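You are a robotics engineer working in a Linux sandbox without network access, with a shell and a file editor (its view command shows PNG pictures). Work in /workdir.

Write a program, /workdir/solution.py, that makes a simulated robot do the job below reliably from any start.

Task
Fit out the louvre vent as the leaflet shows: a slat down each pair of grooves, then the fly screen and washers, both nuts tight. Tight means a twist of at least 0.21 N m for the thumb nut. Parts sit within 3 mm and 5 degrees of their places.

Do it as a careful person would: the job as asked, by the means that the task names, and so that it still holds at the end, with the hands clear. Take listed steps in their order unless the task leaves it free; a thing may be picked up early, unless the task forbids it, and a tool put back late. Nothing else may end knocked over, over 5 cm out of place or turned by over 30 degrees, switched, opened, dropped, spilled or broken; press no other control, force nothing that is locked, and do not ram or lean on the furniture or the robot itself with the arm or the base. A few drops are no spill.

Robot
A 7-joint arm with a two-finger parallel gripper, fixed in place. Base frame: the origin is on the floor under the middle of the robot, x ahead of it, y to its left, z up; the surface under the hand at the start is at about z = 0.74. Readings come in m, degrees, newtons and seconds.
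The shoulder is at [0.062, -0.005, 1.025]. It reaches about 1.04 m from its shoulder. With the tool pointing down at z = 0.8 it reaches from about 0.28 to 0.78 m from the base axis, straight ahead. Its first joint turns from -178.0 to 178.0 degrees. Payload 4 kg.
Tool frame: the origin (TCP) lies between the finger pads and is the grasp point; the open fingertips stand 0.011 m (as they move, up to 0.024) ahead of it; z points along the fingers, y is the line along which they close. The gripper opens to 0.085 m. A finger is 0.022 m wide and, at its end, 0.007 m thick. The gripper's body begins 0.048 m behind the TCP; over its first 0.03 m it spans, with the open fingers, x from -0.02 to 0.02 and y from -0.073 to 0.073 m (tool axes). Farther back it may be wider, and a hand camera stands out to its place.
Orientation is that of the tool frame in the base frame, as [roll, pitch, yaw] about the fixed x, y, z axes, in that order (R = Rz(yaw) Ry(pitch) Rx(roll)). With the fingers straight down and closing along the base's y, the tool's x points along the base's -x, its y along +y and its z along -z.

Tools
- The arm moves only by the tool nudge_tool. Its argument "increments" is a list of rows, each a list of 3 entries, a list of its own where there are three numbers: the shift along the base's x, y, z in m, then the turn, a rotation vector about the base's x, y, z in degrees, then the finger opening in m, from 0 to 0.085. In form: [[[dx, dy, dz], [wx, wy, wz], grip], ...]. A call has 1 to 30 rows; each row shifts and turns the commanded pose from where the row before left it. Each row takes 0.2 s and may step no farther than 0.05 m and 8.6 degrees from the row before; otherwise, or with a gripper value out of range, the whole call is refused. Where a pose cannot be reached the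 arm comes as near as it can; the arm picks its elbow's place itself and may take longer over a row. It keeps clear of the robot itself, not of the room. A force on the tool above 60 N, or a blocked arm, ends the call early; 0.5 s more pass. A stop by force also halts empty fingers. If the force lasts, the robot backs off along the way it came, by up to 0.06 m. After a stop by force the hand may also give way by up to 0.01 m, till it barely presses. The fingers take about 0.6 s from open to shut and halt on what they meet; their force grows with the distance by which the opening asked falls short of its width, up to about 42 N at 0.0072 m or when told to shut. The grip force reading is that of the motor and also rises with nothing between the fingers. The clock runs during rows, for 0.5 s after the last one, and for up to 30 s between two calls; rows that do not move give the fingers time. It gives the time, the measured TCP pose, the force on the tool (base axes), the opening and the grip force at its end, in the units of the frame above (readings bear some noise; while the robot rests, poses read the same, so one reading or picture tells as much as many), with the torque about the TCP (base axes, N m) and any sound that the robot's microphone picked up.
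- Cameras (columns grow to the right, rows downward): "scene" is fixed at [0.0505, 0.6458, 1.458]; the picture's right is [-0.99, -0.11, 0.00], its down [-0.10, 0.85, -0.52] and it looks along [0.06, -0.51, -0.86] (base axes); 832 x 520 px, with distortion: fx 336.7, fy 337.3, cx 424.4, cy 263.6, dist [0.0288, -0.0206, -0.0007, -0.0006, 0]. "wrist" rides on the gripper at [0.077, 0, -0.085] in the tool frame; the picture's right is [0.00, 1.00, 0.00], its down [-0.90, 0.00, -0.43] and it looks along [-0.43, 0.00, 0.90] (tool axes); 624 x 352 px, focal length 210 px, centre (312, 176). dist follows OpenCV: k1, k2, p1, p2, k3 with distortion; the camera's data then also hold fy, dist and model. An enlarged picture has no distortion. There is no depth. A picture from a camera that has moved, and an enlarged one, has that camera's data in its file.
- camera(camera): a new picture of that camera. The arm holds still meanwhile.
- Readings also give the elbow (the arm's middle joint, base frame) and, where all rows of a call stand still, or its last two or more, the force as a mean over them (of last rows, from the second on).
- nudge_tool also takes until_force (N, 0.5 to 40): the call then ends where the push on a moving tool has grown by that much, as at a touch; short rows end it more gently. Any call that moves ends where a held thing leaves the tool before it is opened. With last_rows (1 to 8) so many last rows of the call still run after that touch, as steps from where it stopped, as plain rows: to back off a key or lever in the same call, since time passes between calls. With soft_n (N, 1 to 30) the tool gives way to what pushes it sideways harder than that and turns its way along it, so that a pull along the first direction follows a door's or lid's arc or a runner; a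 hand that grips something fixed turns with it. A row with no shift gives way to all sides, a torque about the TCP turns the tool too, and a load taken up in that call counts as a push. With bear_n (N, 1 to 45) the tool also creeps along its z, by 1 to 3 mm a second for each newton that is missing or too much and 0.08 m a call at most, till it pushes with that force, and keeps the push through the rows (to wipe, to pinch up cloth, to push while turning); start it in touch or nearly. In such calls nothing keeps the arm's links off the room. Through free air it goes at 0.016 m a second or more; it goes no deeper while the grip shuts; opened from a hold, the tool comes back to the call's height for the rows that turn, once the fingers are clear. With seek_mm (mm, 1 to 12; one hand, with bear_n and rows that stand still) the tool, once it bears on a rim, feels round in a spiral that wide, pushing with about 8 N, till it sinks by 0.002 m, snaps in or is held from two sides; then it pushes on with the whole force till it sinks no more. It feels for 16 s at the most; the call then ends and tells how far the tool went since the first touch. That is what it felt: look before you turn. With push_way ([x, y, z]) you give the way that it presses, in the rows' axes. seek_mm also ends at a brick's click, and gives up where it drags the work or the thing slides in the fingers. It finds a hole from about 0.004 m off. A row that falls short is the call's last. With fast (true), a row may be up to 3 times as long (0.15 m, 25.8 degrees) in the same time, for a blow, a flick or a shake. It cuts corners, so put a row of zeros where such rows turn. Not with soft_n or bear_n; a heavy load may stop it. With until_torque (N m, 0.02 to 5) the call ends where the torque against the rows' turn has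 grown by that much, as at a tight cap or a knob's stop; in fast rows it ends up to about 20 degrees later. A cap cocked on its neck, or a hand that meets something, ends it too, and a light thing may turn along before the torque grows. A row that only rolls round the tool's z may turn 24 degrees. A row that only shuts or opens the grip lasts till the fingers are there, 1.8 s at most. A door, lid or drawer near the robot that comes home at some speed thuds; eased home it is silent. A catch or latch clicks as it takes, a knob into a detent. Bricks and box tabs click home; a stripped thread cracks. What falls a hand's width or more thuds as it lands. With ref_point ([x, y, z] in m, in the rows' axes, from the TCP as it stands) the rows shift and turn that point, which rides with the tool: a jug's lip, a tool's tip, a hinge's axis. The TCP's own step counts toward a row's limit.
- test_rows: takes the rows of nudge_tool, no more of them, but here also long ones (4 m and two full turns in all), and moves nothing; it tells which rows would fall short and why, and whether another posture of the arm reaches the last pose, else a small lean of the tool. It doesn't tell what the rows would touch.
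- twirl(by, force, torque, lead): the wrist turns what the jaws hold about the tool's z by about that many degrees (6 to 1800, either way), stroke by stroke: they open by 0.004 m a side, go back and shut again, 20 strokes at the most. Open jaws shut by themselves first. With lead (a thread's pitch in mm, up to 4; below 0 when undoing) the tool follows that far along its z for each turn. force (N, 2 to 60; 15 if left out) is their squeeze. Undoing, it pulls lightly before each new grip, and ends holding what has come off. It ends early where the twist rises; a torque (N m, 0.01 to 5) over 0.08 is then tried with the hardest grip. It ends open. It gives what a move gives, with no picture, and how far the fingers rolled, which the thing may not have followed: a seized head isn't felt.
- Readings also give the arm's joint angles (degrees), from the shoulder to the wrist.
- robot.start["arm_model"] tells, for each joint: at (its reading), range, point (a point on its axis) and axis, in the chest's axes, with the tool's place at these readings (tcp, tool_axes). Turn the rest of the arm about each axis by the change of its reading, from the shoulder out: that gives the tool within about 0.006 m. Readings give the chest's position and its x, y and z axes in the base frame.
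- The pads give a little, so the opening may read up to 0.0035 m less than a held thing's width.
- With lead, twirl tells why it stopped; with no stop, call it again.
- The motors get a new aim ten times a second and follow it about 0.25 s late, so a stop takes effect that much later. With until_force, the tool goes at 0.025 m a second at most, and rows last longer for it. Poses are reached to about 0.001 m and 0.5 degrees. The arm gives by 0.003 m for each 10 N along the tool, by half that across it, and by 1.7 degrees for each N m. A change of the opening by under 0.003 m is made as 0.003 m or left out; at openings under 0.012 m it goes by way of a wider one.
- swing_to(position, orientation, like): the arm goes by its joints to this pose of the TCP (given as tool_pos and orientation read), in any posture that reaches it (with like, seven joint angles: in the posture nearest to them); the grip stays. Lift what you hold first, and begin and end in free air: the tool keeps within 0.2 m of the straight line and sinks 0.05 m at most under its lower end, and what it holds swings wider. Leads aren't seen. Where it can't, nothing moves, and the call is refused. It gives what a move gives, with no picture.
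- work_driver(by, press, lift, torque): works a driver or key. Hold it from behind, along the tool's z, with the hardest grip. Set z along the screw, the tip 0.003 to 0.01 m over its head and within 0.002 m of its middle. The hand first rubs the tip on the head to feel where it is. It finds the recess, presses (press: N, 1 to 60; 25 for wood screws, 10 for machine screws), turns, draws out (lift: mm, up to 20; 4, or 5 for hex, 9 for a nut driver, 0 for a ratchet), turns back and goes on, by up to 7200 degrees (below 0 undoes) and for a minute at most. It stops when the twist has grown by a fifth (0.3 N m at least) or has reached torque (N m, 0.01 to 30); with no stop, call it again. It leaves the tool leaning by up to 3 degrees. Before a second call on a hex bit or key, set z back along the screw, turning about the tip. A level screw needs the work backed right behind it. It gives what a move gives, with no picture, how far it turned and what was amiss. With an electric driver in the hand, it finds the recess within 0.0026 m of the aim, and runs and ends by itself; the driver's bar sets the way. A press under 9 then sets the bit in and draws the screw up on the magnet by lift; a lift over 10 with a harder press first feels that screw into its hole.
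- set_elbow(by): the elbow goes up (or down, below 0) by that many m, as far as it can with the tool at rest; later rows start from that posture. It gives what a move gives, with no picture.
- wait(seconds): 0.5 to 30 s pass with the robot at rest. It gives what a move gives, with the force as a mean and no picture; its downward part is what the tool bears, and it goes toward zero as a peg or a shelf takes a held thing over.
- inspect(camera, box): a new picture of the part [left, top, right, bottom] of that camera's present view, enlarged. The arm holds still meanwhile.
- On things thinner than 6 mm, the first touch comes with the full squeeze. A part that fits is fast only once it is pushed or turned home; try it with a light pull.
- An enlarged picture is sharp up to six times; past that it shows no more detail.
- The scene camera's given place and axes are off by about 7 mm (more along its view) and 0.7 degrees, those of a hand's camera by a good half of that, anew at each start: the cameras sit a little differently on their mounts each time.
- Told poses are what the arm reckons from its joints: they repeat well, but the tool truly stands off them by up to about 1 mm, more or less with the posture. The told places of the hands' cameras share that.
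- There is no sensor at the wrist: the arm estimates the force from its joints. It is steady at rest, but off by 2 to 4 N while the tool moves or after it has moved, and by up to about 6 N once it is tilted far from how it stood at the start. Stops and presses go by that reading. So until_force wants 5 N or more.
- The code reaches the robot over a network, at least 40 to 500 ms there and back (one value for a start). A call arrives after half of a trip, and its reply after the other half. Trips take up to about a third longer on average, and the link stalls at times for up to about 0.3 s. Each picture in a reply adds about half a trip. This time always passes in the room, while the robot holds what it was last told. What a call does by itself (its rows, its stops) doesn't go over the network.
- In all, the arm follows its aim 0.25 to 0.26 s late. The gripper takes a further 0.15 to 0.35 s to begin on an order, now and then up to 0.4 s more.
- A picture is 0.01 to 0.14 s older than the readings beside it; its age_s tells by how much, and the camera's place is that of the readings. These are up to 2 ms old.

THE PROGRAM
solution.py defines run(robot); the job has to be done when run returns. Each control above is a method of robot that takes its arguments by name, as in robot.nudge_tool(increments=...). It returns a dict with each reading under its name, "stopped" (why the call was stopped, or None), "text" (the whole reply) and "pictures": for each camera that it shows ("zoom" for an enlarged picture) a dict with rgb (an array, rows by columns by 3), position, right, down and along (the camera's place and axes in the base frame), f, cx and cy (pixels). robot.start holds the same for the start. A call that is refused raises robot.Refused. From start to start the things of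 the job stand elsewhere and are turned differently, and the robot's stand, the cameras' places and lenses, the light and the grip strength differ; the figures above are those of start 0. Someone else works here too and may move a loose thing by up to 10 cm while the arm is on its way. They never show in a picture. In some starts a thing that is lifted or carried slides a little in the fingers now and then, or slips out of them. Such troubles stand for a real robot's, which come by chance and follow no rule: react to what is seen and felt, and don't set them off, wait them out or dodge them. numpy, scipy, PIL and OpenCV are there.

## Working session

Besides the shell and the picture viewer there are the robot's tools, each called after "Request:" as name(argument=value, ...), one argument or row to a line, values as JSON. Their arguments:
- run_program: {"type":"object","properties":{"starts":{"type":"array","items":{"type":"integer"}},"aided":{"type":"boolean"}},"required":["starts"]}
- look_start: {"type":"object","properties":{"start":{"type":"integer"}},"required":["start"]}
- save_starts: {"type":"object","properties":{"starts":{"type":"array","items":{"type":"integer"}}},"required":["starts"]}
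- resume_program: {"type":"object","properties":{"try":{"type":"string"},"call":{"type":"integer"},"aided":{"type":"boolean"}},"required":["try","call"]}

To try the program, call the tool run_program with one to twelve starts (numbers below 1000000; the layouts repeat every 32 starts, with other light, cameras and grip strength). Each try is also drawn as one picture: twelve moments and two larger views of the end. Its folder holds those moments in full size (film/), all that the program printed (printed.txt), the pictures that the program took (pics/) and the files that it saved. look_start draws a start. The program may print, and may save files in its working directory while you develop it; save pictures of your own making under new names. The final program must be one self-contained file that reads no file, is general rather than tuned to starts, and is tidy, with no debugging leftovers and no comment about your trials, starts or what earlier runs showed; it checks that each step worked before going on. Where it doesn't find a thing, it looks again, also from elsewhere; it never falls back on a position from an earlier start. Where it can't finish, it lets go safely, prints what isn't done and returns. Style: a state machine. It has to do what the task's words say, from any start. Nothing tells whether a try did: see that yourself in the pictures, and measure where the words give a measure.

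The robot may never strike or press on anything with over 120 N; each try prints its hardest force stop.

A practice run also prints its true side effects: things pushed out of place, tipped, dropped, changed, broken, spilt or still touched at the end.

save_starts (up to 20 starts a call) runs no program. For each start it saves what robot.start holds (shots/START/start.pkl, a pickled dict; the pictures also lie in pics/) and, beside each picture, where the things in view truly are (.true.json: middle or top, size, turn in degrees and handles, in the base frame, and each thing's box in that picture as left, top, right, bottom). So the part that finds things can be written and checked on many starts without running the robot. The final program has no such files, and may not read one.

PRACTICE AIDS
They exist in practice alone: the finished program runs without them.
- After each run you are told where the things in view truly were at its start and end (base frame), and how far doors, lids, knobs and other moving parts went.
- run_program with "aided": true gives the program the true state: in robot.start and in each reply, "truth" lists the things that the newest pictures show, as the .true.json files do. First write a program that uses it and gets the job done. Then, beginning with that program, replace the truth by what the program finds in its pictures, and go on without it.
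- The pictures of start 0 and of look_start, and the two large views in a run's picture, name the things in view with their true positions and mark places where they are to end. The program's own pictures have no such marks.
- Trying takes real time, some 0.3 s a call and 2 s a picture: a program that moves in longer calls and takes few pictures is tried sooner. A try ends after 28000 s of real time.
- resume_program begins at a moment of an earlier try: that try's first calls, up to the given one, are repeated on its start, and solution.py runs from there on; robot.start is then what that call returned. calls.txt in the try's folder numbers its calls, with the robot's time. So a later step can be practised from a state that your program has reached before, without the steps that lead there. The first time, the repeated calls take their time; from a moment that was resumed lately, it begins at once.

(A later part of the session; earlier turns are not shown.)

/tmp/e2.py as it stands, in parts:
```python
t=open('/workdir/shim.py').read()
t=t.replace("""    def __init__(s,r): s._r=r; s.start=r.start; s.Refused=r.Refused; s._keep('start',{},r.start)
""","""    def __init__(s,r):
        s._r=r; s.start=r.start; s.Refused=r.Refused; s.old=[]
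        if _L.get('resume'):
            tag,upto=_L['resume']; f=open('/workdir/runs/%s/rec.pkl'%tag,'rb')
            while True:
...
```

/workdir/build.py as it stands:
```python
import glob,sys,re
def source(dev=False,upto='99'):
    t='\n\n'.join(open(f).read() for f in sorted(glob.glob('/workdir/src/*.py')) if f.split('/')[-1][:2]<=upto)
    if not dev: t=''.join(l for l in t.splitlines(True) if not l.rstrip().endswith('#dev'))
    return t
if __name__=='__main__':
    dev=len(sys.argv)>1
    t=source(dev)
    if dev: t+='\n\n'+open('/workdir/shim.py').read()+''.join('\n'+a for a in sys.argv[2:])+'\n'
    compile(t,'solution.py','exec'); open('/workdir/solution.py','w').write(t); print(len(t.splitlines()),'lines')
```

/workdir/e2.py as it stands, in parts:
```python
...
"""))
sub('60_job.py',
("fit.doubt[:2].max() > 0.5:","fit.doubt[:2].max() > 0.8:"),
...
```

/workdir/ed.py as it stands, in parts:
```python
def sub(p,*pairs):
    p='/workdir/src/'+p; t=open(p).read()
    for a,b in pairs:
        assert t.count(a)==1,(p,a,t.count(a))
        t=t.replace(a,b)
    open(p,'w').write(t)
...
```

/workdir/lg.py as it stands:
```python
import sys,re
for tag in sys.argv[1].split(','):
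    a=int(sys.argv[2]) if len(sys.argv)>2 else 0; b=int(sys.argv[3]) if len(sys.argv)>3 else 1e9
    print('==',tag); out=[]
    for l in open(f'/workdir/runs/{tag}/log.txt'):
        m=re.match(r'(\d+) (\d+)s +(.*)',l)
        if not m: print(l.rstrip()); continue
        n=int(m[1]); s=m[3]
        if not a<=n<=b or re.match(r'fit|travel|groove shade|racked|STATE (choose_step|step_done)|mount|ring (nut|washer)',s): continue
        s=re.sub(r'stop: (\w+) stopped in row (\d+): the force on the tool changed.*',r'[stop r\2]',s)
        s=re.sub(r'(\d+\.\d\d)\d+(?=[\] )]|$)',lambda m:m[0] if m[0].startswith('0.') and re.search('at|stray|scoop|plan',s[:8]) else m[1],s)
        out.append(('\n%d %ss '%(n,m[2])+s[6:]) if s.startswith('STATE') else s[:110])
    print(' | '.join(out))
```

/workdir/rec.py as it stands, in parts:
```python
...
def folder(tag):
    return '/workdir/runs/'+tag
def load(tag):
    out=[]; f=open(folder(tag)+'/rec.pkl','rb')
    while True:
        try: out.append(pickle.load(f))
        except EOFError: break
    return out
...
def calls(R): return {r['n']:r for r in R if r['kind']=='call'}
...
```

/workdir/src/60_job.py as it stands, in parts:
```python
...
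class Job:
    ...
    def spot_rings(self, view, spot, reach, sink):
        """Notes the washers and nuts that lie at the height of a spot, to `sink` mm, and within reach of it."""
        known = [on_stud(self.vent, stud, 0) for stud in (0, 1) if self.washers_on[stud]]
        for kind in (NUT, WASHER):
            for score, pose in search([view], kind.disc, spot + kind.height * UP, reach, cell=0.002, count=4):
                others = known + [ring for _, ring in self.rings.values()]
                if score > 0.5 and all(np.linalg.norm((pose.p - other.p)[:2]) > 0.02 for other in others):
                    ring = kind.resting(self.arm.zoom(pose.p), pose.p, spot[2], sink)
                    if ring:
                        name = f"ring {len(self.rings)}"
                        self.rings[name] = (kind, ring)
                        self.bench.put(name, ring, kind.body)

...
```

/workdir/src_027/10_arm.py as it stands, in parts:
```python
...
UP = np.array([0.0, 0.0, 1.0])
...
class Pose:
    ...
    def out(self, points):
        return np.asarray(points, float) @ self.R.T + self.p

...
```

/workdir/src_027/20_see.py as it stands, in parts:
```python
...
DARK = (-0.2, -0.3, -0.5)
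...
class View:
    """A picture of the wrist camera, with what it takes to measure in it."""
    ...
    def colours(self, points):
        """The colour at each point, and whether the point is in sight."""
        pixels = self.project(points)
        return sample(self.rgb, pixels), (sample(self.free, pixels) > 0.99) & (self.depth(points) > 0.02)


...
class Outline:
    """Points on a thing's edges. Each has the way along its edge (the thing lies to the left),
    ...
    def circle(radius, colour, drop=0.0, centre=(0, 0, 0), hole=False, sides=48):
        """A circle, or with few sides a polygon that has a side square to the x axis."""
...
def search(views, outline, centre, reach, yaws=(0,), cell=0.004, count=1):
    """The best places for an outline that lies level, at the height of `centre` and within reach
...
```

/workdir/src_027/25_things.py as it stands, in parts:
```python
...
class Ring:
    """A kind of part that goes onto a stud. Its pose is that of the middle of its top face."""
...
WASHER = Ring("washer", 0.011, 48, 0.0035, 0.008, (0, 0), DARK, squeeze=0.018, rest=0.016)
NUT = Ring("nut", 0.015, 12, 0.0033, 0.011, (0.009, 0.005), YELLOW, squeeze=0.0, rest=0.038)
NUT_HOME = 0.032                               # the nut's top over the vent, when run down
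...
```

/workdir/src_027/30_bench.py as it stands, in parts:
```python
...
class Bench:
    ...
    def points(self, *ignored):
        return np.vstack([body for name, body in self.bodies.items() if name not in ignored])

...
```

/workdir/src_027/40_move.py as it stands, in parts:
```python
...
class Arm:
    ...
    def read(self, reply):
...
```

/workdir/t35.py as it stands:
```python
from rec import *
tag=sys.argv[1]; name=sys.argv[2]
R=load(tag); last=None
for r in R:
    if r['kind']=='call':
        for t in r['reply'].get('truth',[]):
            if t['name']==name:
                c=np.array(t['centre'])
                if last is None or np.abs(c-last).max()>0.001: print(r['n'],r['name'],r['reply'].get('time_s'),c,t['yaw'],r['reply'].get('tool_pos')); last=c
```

```bash
cd /workdir; python t35.py 027_start87 "rubber washer" | awk '{print}' | cut -c1-120 | awk '!seen[$4$5$6]++' | head -20; python rec.py 027_start87 423 426 795 796 -all
```

```text
0 start 0.0 [ 0.585 -0.272  0.744] 115.0 [0.3704, 0.272, 1.0001]
0 start 0.0 [0.645 0.123 0.744] 115.0 [0.3704, 0.272, 1.0001]
489 nudge_tool 859.9 [0.645 0.122 0.744] 114.0 [0.6453, 0.1215, 0.7675]
565 nudge_tool 952.3 [0.645 0.122 0.834] 113.0 [0.6458, 0.1219, 0.8573]
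566 swing_to 955.7 [0.561 0.161 0.847] 74.0 [0.5614, 0.1606, 0.8705]
567 swing_to 959.0 [0.477 0.2   0.861] 36.0 [0.4777, 0.1991, 0.8836]
568 swing_to 960.7 [0.45  0.214 0.865] 23.0 [0.4494, 0.2125, 0.8878]
572 nudge_tool 964.1 [0.449 0.214 0.833] 23.0 [0.4498, 0.2125, 0.8559]
573 nudge_tool 965.1 [0.45  0.214 0.833] 23.0 [0.4497, 0.2127, 0.8559]
574 nudge_tool 966.1 [0.45  0.214 0.832] 23.0 [0.4496, 0.2126, 0.8547]
578 nudge_tool 969.9 [0.45  0.213 0.832] 23.0 [0.4502, 0.212, 0.855]
579 nudge_tool 971.4 [0.449 0.215 0.823] 23.0 [0.4496, 0.2137, 0.8458]
580 nudge_tool 972.8 [0.45  0.214 0.807] 23.0 [0.45, 0.2126, 0.8302]
800 nudge_tool 1213.1 [ 0.543 -0.326  0.744] 113.0 [0.5853, -0.2729, 0.7866]
832 swing_to 1257.0 [ 0.49  -0.154  0.85 ] -180.0 [0.4903, -0.1543, 0.8738]
833 swing_to 1259.7 [ 0.449 -0.016  0.865] -127.0 [0.4486, -0.0157, 0.888]
837 nudge_tool 1263.1 [ 0.45  -0.013  0.833] -127.0 [0.4492, -0.0135, 0.8563]
838 nudge_tool 1264.1 [ 0.45  -0.014  0.833] -127.0 [0.4492, -0.0135, 0.8559]
839 nudge_tool 1265.0 [ 0.449 -0.014  0.833] -127.0 [0.4493, -0.0135, 0.8559]
845 nudge_tool 1271.9 [ 0.449 -0.013  0.808] -127.0 [0.4492, -0.0135, 0.8305]
```

View /workdir/v1.png

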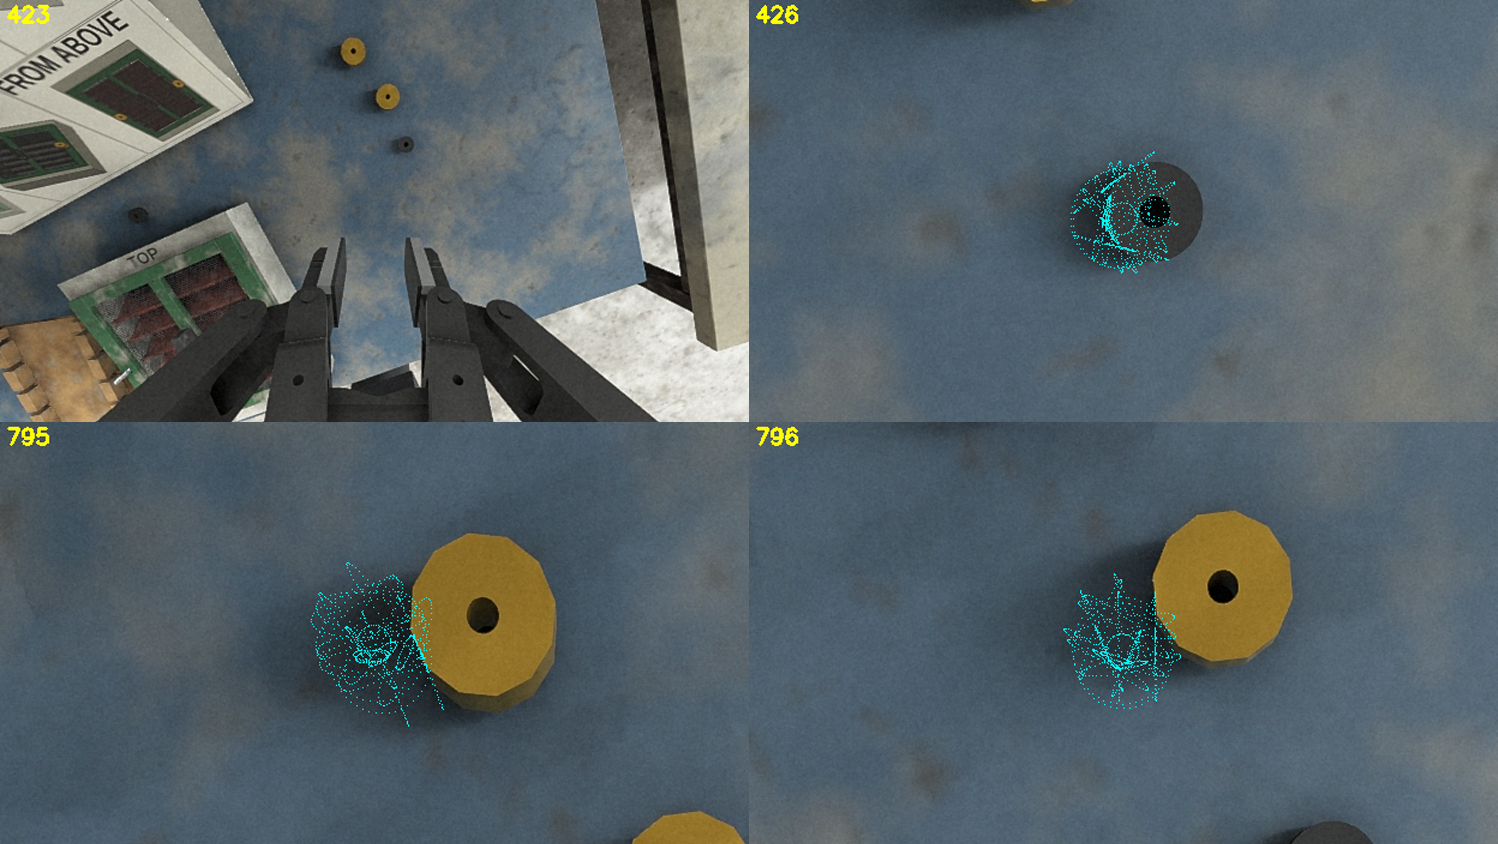

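```bash
cd /workdir; cat > t40.py <<'E'
# collect wide views and zooms of find_rings with true ring places
from rec import *
import os,re
D=[]
for tag in sorted(os.listdir('runs')):
    if tag[:3] not in ('023','024','026','027'): continue
    try: R=load(tag)
    except Exception: continue
    C=calls(R); log=open(folder(tag)+'/log.txt').read().split('\n')
    m=[l for l in log if ' mount [' in l]
    if not m: continue
    mount=np.array(re.search(r'mount \[(.*?)\]',m[-1]).group(1).split(),float); vz=float(re.search(r'vent \[(.*?)\]',m[-1]).group(1).split()[2])
    st=[(int(l.split()[0]),l.split()[3]) for l in log if ' STATE ' in l]
    for (a,s),(b,_) in zip(st,st[1:]):
        if s!='find_rings': continue
        for n in range(a+1,b+1):
            c=C[n]
            if c['name'] in('camera','inspect'):
                p=c['reply']['pictures']; p=p.get('zoom') or p.get('wrist')
                T=[(t['name'],np.array(t['centre']),t['size']) for t in c['reply'].get('truth',[]) if t['name'] in('rubber washer','thumb nut')]
                box=c['kw'].get('box')
                if box and box[2]-box[0]>150: continue
                if not T: continue
                D.append(dict(tag=tag,n=n,name=c['name'],p=p,mount=mount,gap=C[n-1]['reply'].get('finger_gap',0.02),floor=vz-0.055,T=T))
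pickle.dump(D,open('rings.pkl','wb')); print(len(D),sum(d['name']=='camera' for d in D))
E
python t40.py; cat > t41.py <<'E'
from rec import *
D=pickle.load(open('rings.pkl','rb')); seen=set(); out=[]
for d in D:
    if d['name']!='camera': continue
    v=View(dict(d['p'],rgb=cv2.imdecode(d['p']['rgb'],1)),d['mount'],d['gap'])
    for name,c,size in d['T']:
        if name!='rubber washer' or c[2]>0.75: continue
        if not v.colours(np.r_[c[:2],0.748]+WASHER.disc.points*1.5)[1].all() or np.linalg.norm((c-v.camera.p)[:2])>0.25: continue
        f=search([v],WASHER.disc,np.r_[c[:2],d['floor']+0.008],0.02,cell=0.002,count=1)
        out.append((f[0][0] if f else 0,np.linalg.norm(f[0][1].p[:2]-c[:2])*1e3 if f else 99,d['tag'],d['n']))
print(len(out)); a=np.array([o[:2] for o in out]); print(np.percentile(a,[0,2,5,10,50,90,95,98,100],axis=0).round(2).T)
for o in sorted(out)[:15]: print('%.2f %.1f %s %d'%o)
print()
for o in sorted(out,key=lambda o:-o[1])[:15]: print('%.2f %.1f %s %d'%o)
E
python t41.py
```

```text
709 180
149
[[0.45 0.54 0.59 0.6  0.72 0.78 0.79 0.81 0.83]
 [0.   0.   0.   0.   2.83 6.   6.19 6.32 8.25]]
0.45 0.0 026_start64 511
0.46 6.3 027_start77 653
0.50 0.0 026_start64 590
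0.54 4.0 026_start62 379
0.57 4.0 027_start77 668
0.57 6.0 023_start36 356
0.57 2.8 027_start76 399
0.59 6.3 027_start77 705
0.59 2.0 027_start87 420
0.60 8.2 027_start77 659
0.60 6.0 026_start64 520
0.60 2.8 027_start87 432
0.60 2.8 026_start56 425
0.60 4.0 027_start77 711
0.60 6.3 027_start77 696

0.60 8.2 027_start77 659
0.62 7.2 026_start67 420
0.76 6.3 024_start37 467
0.63 6.3 027_start76 404
0.46 6.3 027_start77 653
0.60 6.3 027_start77 696
0.59 6.3 027_start77 705
0.73 6.3 027_start83 400
0.69 6.0 023_start36 352
0.57 6.0 023_start36 356
0.72 6.0 023_start37 420
0.71 6.0 023_start39 510
0.72 6.0 024_start37 450
0.71 6.0 024_start39 510
0.60 6.0 026_start64 520
```

```bash
cd /workdir; cat > t41.py <<'E'
from rec import *
D=pickle.load(open('rings.pkl','rb')); seen=set()
def sub_(o,k): return Outline(o.points[::k],o.ways[::k],o.colour[::k],o.drop[::k])
hole=Outline.circle(0.0035,DARK)
V={'rim':(WASHER.disc,0.002),'rim+hole':(WASHER.disc+hole,0.002),'rim+hole/2':(WASHER.disc+sub_(hole,2),0.002),'rim+hole 1.5':(WASHER.disc+hole,0.0015),'rim+hole/2 1.5':(WASHER.disc+sub_(hole,2),0.0015)}
out={k:[] for k in V}
for d in D:
    if d['name']!='camera': continue
    v=View(dict(d['p'],rgb=cv2.imdecode(d['p']['rgb'],1)),d['mount'],d['gap'])
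    for name,c,size in d['T']:
        if name!='rubber washer' or c[2]>0.75: continue
        if not v.colours(np.r_[c[:2],0.748]+WASHER.disc.points*1.5)[1].all() or np.linalg.norm((c-v.camera.p)[:2])>0.25: continue
        for k,(o,cell) in V.items():
            f=search([v],o,np.r_[c[:2]+0.0007,d['floor']+0.008],0.12,cell=cell,count=12)
            near=[(s,np.linalg.norm(p.p[:2]-c[:2])*1e3) for s,p in f if np.linalg.norm(p.p[:2]-c[:2])<0.012]
            false=[s for s,p in f if all(np.linalg.norm(p.p[:2]-t[1][:2])>0.03 for t in d['T'])]
            out[k].append((*(near[0] if near else (0,99)),false[0] if false else 0))
for k in V:
    a=np.array(out[k]); print(k,len(a),'beaten',np.sum(a[:,2]>a[:,0])); print(np.percentile(a,[0,2,5,10,50,90,95,98,100],axis=0).round(2).T)
E
python t41.py
```

```text
rim 149 beaten 7
[[ 0.    0.55  0.59  0.61  0.72  0.79  0.79  0.81  0.83]
 [ 0.99  0.99  0.99  0.99  2.79  6.74  6.74  7.22 99.  ]
 [ 0.    0.19  0.22  0.24  0.44  0.59  0.62  0.64  0.82]]
rim+hole 149 beaten 1
[[0.45 0.51 0.54 0.56 0.63 0.69 0.7  0.72 0.75]
 [0.99 0.99 0.99 0.99 1.48 2.79 3.   3.55 4.67]
 [0.17 0.21 0.22 0.24 0.41 0.5  0.52 0.54 0.59]]
rim+hole/2 149 beaten 3
[[0.42 0.51 0.53 0.55 0.64 0.71 0.72 0.73 0.77]
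 [0.99 0.99 0.99 0.99 1.48 3.   3.48 4.67 4.75]
 [0.17 0.18 0.2  0.21 0.4  0.5  0.52 0.54 0.6 ]]
rim+hole 1.5 149 beaten 1
[[0.43 0.5  0.53 0.54 0.62 0.69 0.7  0.72 0.77]
 [0.99 0.99 0.99 0.99 1.06 2.44 2.44 3.27 3.79]
 [0.   0.   0.2  0.22 0.37 0.45 0.46 0.49 0.6 ]]
rim+hole/2 1.5 149 beaten 1
[[0.42 0.5  0.53 0.55 0.63 0.71 0.72 0.73 0.78]
 [0.99 0.99 0.99 0.99 1.06 2.44 3.77 3.79 4.44]
 [0.   0.16 0.17 0.19 0.36 0.44 0.45 0.48 0.59]]
```

```bash
cd /workdir; cat > e_a.py <<'E'
from ed import *
sub('25_things.py',('''NUT = Ring("nut"''','''WASHER_TOP = WASHER.disc + Outline.circle(0.0035, DARK)     # its hole tells it from its shadow
NUT = Ring("nut"'''))
sub('60_job.py',('''        for kind in (NUT, WASHER):
            for score, pose in search([view], kind.disc, spot + kind.height * UP, reach, cell=0.002, count=4):
''','''        for kind, outline, cell in ((NUT, NUT.disc, 0.002), (WASHER, WASHER_TOP, 0.0015), (WASHER, WASHER.disc, 0.002)):
            for score, pose in search([view], outline, spot + kind.height * UP, reach, cell=cell, count=4):
'''),('if score > 0.5 and all(np','if score > 0.47 and all(np'))
E
python e_a.py; python build.py dev; python lg.py 027_start86 | grep -v "^[0-9]* [0-9]*s \(take_slat\|choose_slat\|check_slat\)" | cut -c1-360 | tail -62
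```

```text
2026 lines
441 720s carry_slat | slat shift 0.0432 | 
446 725s insert_slat | enter 0.52 0.00 at 5.51 rise 1.12 tip 0.58 [0.40 1.40 1.80] | 
458 736s square_slat | touch [0.33 0.43 3.55] [-0.80 -0.90 -0.60] | press [-0.87 0.05 -0.17] [0.19 -0.07 -0.06] [-1.80 0.20 13.00] | squared [3.31 0.29 -9.23] [-0.01 -0.67 0.00] | 
466 749s carry_slat | slat shift -0.0204 | 
470 753s insert_slat | enter -0.17 0.00 at 6.30 rise -0.03 tip 0.19 [-0.30 0.70 -2.80] | enter -0.17 0.02 at 20.04 rise -0.03 tip 0.09 [-0.30 0.10 -1.70] | 
488 771s find_slats | hidden () | red at [0.3790 0.1635 0.7703] 0.1135 | stray [0.4035 0.1445 0.7959 87.58 -1.09 94.02] -9470.04 0.3457 0.0000 | slats 2 1 | 
515 836s take_by_edges | 
527 873s lay_out_slat | 
532 882s take_stray | scoop 0.0123 [-4.90 -1.00 12.60] | scoop 0.0059 [1.10 0.6000 -2.90] | 
543 918s carry_slat | slat shift 0.1590 | 
546 921s square_slat | touch [-0.18 1.55 2.44] [-0.50 0.40 -1.50] | press [-0.00 -0.20 -6.80] [0.08 -0.20 -0.02] [-2.80 -1.60 14.60] | squared [3.67 0.05 -6.91] [0.01 -0.19 0.01] | 
554 936s carry_slat | slat shift 0.0535 | 
559 942s insert_slat | enter -0.04 0.00 at 6.12 rise -0.02 tip 0.30 [-0.30 1.70 -2.60] | enter -0.04 0.03 at 29.55 rise 0.01 tip -0.40 [0.00 0.80 -2.50] | 
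605 1011s carry_slat | slat shift -1.56 | 
610 1022s square_slat | touch [0.41 1.21 3.51] [-0.90 0.50 -0.90] | press [0.50 1.57 1.01] [0.47 -0.04 0.03] [-3.00 -0.30 15.70] | squared [1.31 0.23 3.00] [0.02 -0.21 -0.03] | 
622 1053s carry_slat | slat shift -0.0713 | 
626 1058s insert_slat | enter -0.02 0.00 at 4.36 rise 1.69 tip 1.36 [-0.90 1.10 0.20] | 
638 1068s square_slat | touch [-0.01 0.89 3.80] [1.00 0.50 0.80] | press [-0.51 0.57 -0.31] [0.03 0.27 -0.24] [-2.30 -1.20 14.80] | squared [1.43 0.11 2.82] [-0.03 0.07 0.01] | 
645 1080s carry_slat | slat shift -0.0147 | 
649 1084s insert_slat | enter -0.72 0.00 at 6.78 rise -0.03 tip -0.00 [0.20 1.20 -1.50] | enter -0.72 0.03 at 35.62 rise -0.02 tip 0.13 [1.00 1.80 -3.10] | 
685 1133s carry_slat | slat shift -0.0164 | 
691 1146s insert_slat | enter -0.36 0.00 at 4.94 rise -0.73 tip -0.63 [1.10 -0.30 2.20] | 
703 1157s square_slat | touch [0.45 0.36 2.93] [-0.90 0.00 -1.60] | press [-0.15 0.51 -2.39] [0.81 -0.29 -0.05] [-2.80 -0.20 15.20] | squared [0.91 0.17 -0.50] [0.03 -0.46 -0.02] | 
711 1170s carry_slat | slat shift 0.0163 | 
715 1174s insert_slat | enter 0.33 0.00 at 5.89 rise -0.04 tip 0.31 [-0.60 1.10 -2.70] | enter 0.33 0.03 at 36.45 rise -0.03 tip -0.36 [0.30 1.10 -1.30] | 
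729 1190s find_screen | screen [0.44 -0.18 0.74] [-0.00 0.00 1.00] 0.92 410 | 
732 1198s take_screen | 
745 1236s fit_screen | screen moved [0.05 -0.50 -0.05] [0.13 0.35 -0.09] | enter [0.00 0.00] [-0.03 -0.03 27.75] [-1.60 -0.10 -2.00] | down [-0.13 0.54 7.45] [-0.30 1.30 -2.70] | 
761 1252s check_screen | 
762 1252s find_rings | 
770 1258s take_ring | plan washer -60.00 [0.0000 0.0000 0.0180] -90.06 | gripped 0.02 | 
781 1276s fit_ring | ring moved [-0.53 -0.48 -0.15] [0.00 0.17 0.00] 0.96 | enter [0.00 0.00] [0.61 0.20 -7.55] [-0.40 -0.70 -0.70] | down [0.00 -0.63 -0.06] [0.50 0.40 0.60] | 
795 1292s check_ring | ring height washer [0.36 0.47 -0.44] 0.83 | 
796 1292s take_ring | plan washer 0.0000 [0.0000 0.0000 0.0180] 89.82 | gripped 0.01 | 
809 1314s fit_ring | ring moved [-1.34 -0.75 0.37] [0.00 -0.16 0.00] 0.92 | enter [0.00 0.00] [0.06 0.76 -7.13] [0.40 -0.80 0.00] | down [-0.40 -0.26 -0.23] [-0.30 1.30 0.10] | 
820 1329s check_ring | ring height washer [-0.15 0.05 -0.01] 0.84 | 
821 1329s take_ring | plan nut -44.70 [0.0000 0.0000 0.0094] -90.02 | gripped 0.02 | 
838 1354s fit_ring | stop: swing_to the held thing left the tool; the commanded pose is now the measured one | SETBACK the part slipped out of the fingers | DROP at [0.6392 -0.2357 0.8735] lifted [0.0210 0.1092 0.1075] fit_ring | 
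839 1357s recover | 
841 1359s find_vent | 
844 1362s find_rings | 
850 1368s take_ring | plan nut -17.82 [0.0000 0.0000 0.0094] -90.12 | gripped 0.02 | 
863 1387s fit_ring | ring moved [0.04 -0.20 -0.09] [-0.00 0.16 7.67] 1.00 | [stop r4] | enter [0.00 0.00] [0.06 -0.13 -8.01] [-0.40 1.80 -0.50] | down [0.05 -0.16 -0.11] [-1.20 1.30 0.50] | 
880 1408s check_ring | ring height nut [0.13 -0.19 -0.03] 1.00 | 
881 1408s tighten_nut | twirl [-0.21 -0.03 -4.50] | twirl [-0.61 -0.52 -2.70] | stop: twirl the twist at the wrist rose to the torque asked for | twirl [0.18 -0.23 -2.00] | ring height nut [0.32 -0.33 -1.46] 1.00 | 
896 1606s take_ring | 
896 1606s right_ring | gripped 0.03 | 
905 1626s set_ring_down | SETBACK the nut had toppled, and has been turned | 
909 1637s recover | 
911 1640s find_vent | 
917 1652s find_rings | 
945 1684s take_ring | 
945 1684s right_ring | gripped 0.02 | 
952 1699s set_ring_down | SETBACK the nut had toppled, and has been turned | 
956 1709s recover | 
958 1712s find_vent | 
964 1723s find_rings | 
967 1726s take_ring | plan nut -18.51 [0.0000 0.0000 0.0094] 89.93 | gripped 0.02 | 
983 1746s fit_ring | ring moved [0.05 -0.64 0.03] [0.00 -0.57 -8.10] 1.00 | enter [0.00 0.00] [-0.36 0.03 -6.16] [-0.30 0.80 0.30] | [stop r1] | down [0.32 -0.27 -0.56] [-0.30 0.20 -0.10] | 
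999 1765s check_ring | ring height nut [0.47 -0.38 -0.19] 1.00 | 
1000 1765s tighten_nut | twirl [0.30 -0.54 -3.23] | twirl [0.30 0.45 -1.73] | stop: twirl the twist at the wrist rose to the torque asked for | twirl [-0.19 0.25 -0.83] | ring height nut [0.24 -0.10 -1.28] 1.00 | 
1015 1953s finish | END real 2151.81 cpu 153.90
```

```bash
cd /workdir; python lg.py 027_start86 | grep -v "^[0-9]* [0-9]*s \(take_slat\|check_slat\)" | cut -c1-400 | head -48
```

```text
== 027_start86

0 0s survey | 
3 4s calibrate | seat [0.0702 0.0269 0.0879] | 
27 48s find_slats | hidden () | slats 6 0 | 
44 88s choose_slat | plan 0 slat loose 5 (20 0.0000 0.0160 0 0.0260 26.69 94.66) | 
64 116s carry_slat | slat shift -1.40 | 
71 128s square_slat | touch [-1.06 0.79 4.12] [-0.90 0.10 0.70] | press [-1.27 0.69 2.52] [0.31 -0.16 -0.04] [-1.60 -2.20 14.90] | squared [1.31 -0.01 4.56] [0.02 -0.01 -0.02] | 
79 143s carry_slat | slat shift -0.0590 | 
84 149s insert_slat | enter 0.00 0.00 at 4.95 rise 1.68 tip 1.00 [-1.10 1.20 1.70] | 
96 160s square_slat | touch [-0.59 0.44 4.15] [0.10 -0.30 0.30] | press [-0.15 -0.22 0.21] [0.21 0.13 0.11] [-1.60 -0.50 15.00] | squared [1.49 0.33 4.40] [-0.01 0.15 0.03] | 
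103 174s carry_slat | slat shift 0.0693 | 
108 180s insert_slat | enter -0.70 0.00 at 6.95 rise -1.22 tip -0.03 [1.50 0.00 -1.30] | 
120 191s square_slat | touch [-0.55 -0.14 4.22] [0.50 -1.30 0.90] | press [-0.87 0.08 3.98] [0.47 -0.18 -0.14] [-0.90 -1.70 13.50] | squared [1.36 0.13 8.38] [-0.03 -0.02 0.02] | press [-1.05 0.64 -0.31] [0.75 -0.21 -0.06] [-1.50 -0.90 15.00] | squared [0.85 0.16 -3.79] [0.02 -0.00 -0.02] | 
134 214s carry_slat | slat shift -0.1129 | 
139 220s insert_slat | enter 0.00 0.00 at 5.77 rise -0.03 tip 0.39 [-0.10 0.90 -1.20] | enter 0.00 0.02 at 21.75 rise -0.02 tip -0.23 [0.50 0.60 -1.90] | 
164 255s choose_slat | plan 1 slat loose 4 (20 0.0000 0.0300 0 0.0340 25.89 98.35) | 
184 284s carry_slat | slat shift -2.54 | 
189 295s square_slat | touch [-0.55 1.33 3.96] [-1.50 -1.20 1.80] | press [-1.17 1.23 3.47] [0.39 -0.21 -0.17] [-2.30 -0.90 15.00] | squared [1.09 0.01 5.36] [0.02 -0.04 0.05] | press [-2.82 1.10 -0.40] [0.74 -0.21 -0.12] [-2.40 -1.30 17.30] | squared [1.14 0.17 -4.37] [0.03 0.00 -0.02] | 
204 319s carry_slat | slat shift 0.0524 | 
209 325s insert_slat | enter 0.00 0.00 at 5.50 rise 1.34 tip 0.70 [-0.50 0.70 2.60] | 
221 336s square_slat | touch [0.25 0.86 4.53] [-0.40 -0.70 2.10] | press [-0.13 -0.07 -0.50] [0.20 -0.23 -0.06] [-0.50 -1.40 14.10] | squared [1.03 0.08 -4.78] [0.02 -0.19 0.03] | 
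228 350s carry_slat | slat shift -0.0195 | 
233 356s insert_slat | enter -0.70 0.00 at 6.24 rise -2.52 tip 0.29 [-0.70 0.60 -2.00] | 
245 367s square_slat | touch [0.53 1.68 5.79] [-0.10 -0.20 4.30] | press [0.08 1.61 5.59] [0.39 -0.03 -0.07] [-1.30 -0.60 14.80] | squared [1.08 0.04 0.98] [0.00 -0.26 0.03] | 
252 380s carry_slat | slat shift -0.0464 | 
257 387s insert_slat | enter 0.00 0.00 at 5.27 rise 1.67 tip 1.02 [-0.50 0.90 3.70] | 
269 397s square_slat | touch [-0.45 0.52 3.46] [0.00 -0.70 1.20] | press [-0.38 0.15 -0.33] [-0.00 -0.16 -0.25] [-1.10 -1.20 13.80] | squared [0.97 0.28 0.80] [-0.04 -0.43 -0.01] | 
276 411s carry_slat | slat shift -0.0007 | 
281 417s insert_slat | enter -0.70 0.00 at 6.24 rise -0.01 tip -0.01 [0.60 -0.40 -1.70] | enter -0.70 0.03 at 36.13 rise -0.00 tip -0.42 [1.90 0.00 -0.90] | 
306 454s choose_slat | plan 2 slat loose 0 (20 0.0000 0.0300 0 0.0360 39.65 94.14) | 
323 482s carry_slat | slat shift -2.80 | 
328 492s square_slat | touch [0.08 0.31 4.50] [-1.00 -0.30 3.10] | press [-0.33 0.46 4.27] [0.49 0.16 -0.04] [-1.80 1.20 15.20] | squared [1.30 -0.05 5.24] [0.02 0.28 -0.02] | press [-2.09 0.75 -0.43] [1.03 -0.34 -0.12] [-2.70 -0.50 17.30] | squared [0.04 -0.11 -4.28] [-0.03 -0.30 0.02] | stop: nudge_tool stopped in row 5: the held thing left the tool; the commanded pose is now the measured one | 
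343 516s recover | 
345 518s find_vent | 
351 532s find_slats | hidden () | red at [0.3740 0.1635 0.7703] 0.0915 | stray [0.4034 0.1441 0.7958 87.47 -0.8709 96.97] -9699.03 0.3528 0.0000 | slats 3 1 | 
379 600s choose_slat | plan 2 slat loose 2 (20 0.0000 0.0300 0 0.0320 34.61 94.95) | 
379 600s take_stray | scoop 0.0059 [-0.3000 1.00 -0.1000] | scoop 0.0059 [0.1000 0.6000 0.2000] | 
391 635s carry_slat | slat shift -6.96 | 
396 646s square_slat | [stop r4] | touch [0.24 3.29 17.70] [-1.40 0.30 -1.70] | press [-0.14 3.13 17.52] [0.46 -0.10 0.08] [-2.30 -0.90 14.50] | squared [-2.91 0.11 18.00] [-0.04 -0.10 0.01] | press [2.43 3.34 -1.51] [1.01 -0.33 0.15] [-2.40 0.60 16.60] | squared [0.64 0.01 -5.26] [0.02 -0.25 0.00] | 
411 670s carry_slat | slat shift 0.0050 | 
417 677s insert_slat | enter -0.17 0.00 at 4.68 rise -1.07 tip -0.41 [0.00 1.20 1.20] | 
429 688s square_slat | touch [0.08 0.41 3.04] [-0.20 0.80 -0.40] | press [-0.75 -0.44 -3.32] [0.36 -0.36 0.02] [-1.80 1.10 15.60] | squared [3.45 -0.03 -9.06] [-0.04 -0.65 -0.01] | 
441 720s carry_slat | slat shift 0.0432 | 
446 725s insert_slat | enter 0.52 0.00 at 5.51 rise 1.12 tip 0.58 [0.40 1.40 1.80] | 
458 736s square_slat | touch [0.33 0.43 3.55] [-0.80 -0.90 -0.60] | press [-0.87 0.05 -0.17] [0.19 -0.07 -0.06] [-1.80 0.20 13.00] | squared [3.31 0.29 -9.23] [-0.01 -0.67 0.00] | 
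466 749s carry_slat | slat shift -0.0204 | 
470 753s insert_slat | enter -0.17 0.00 at 6.30 rise -0.03 tip 0.19 [-0.30 0.70 -2.80] | enter -0.17 0.02 at 20.04 rise -0.03 tip 0.09 [-0.30 0.10 -1.70] | 
```

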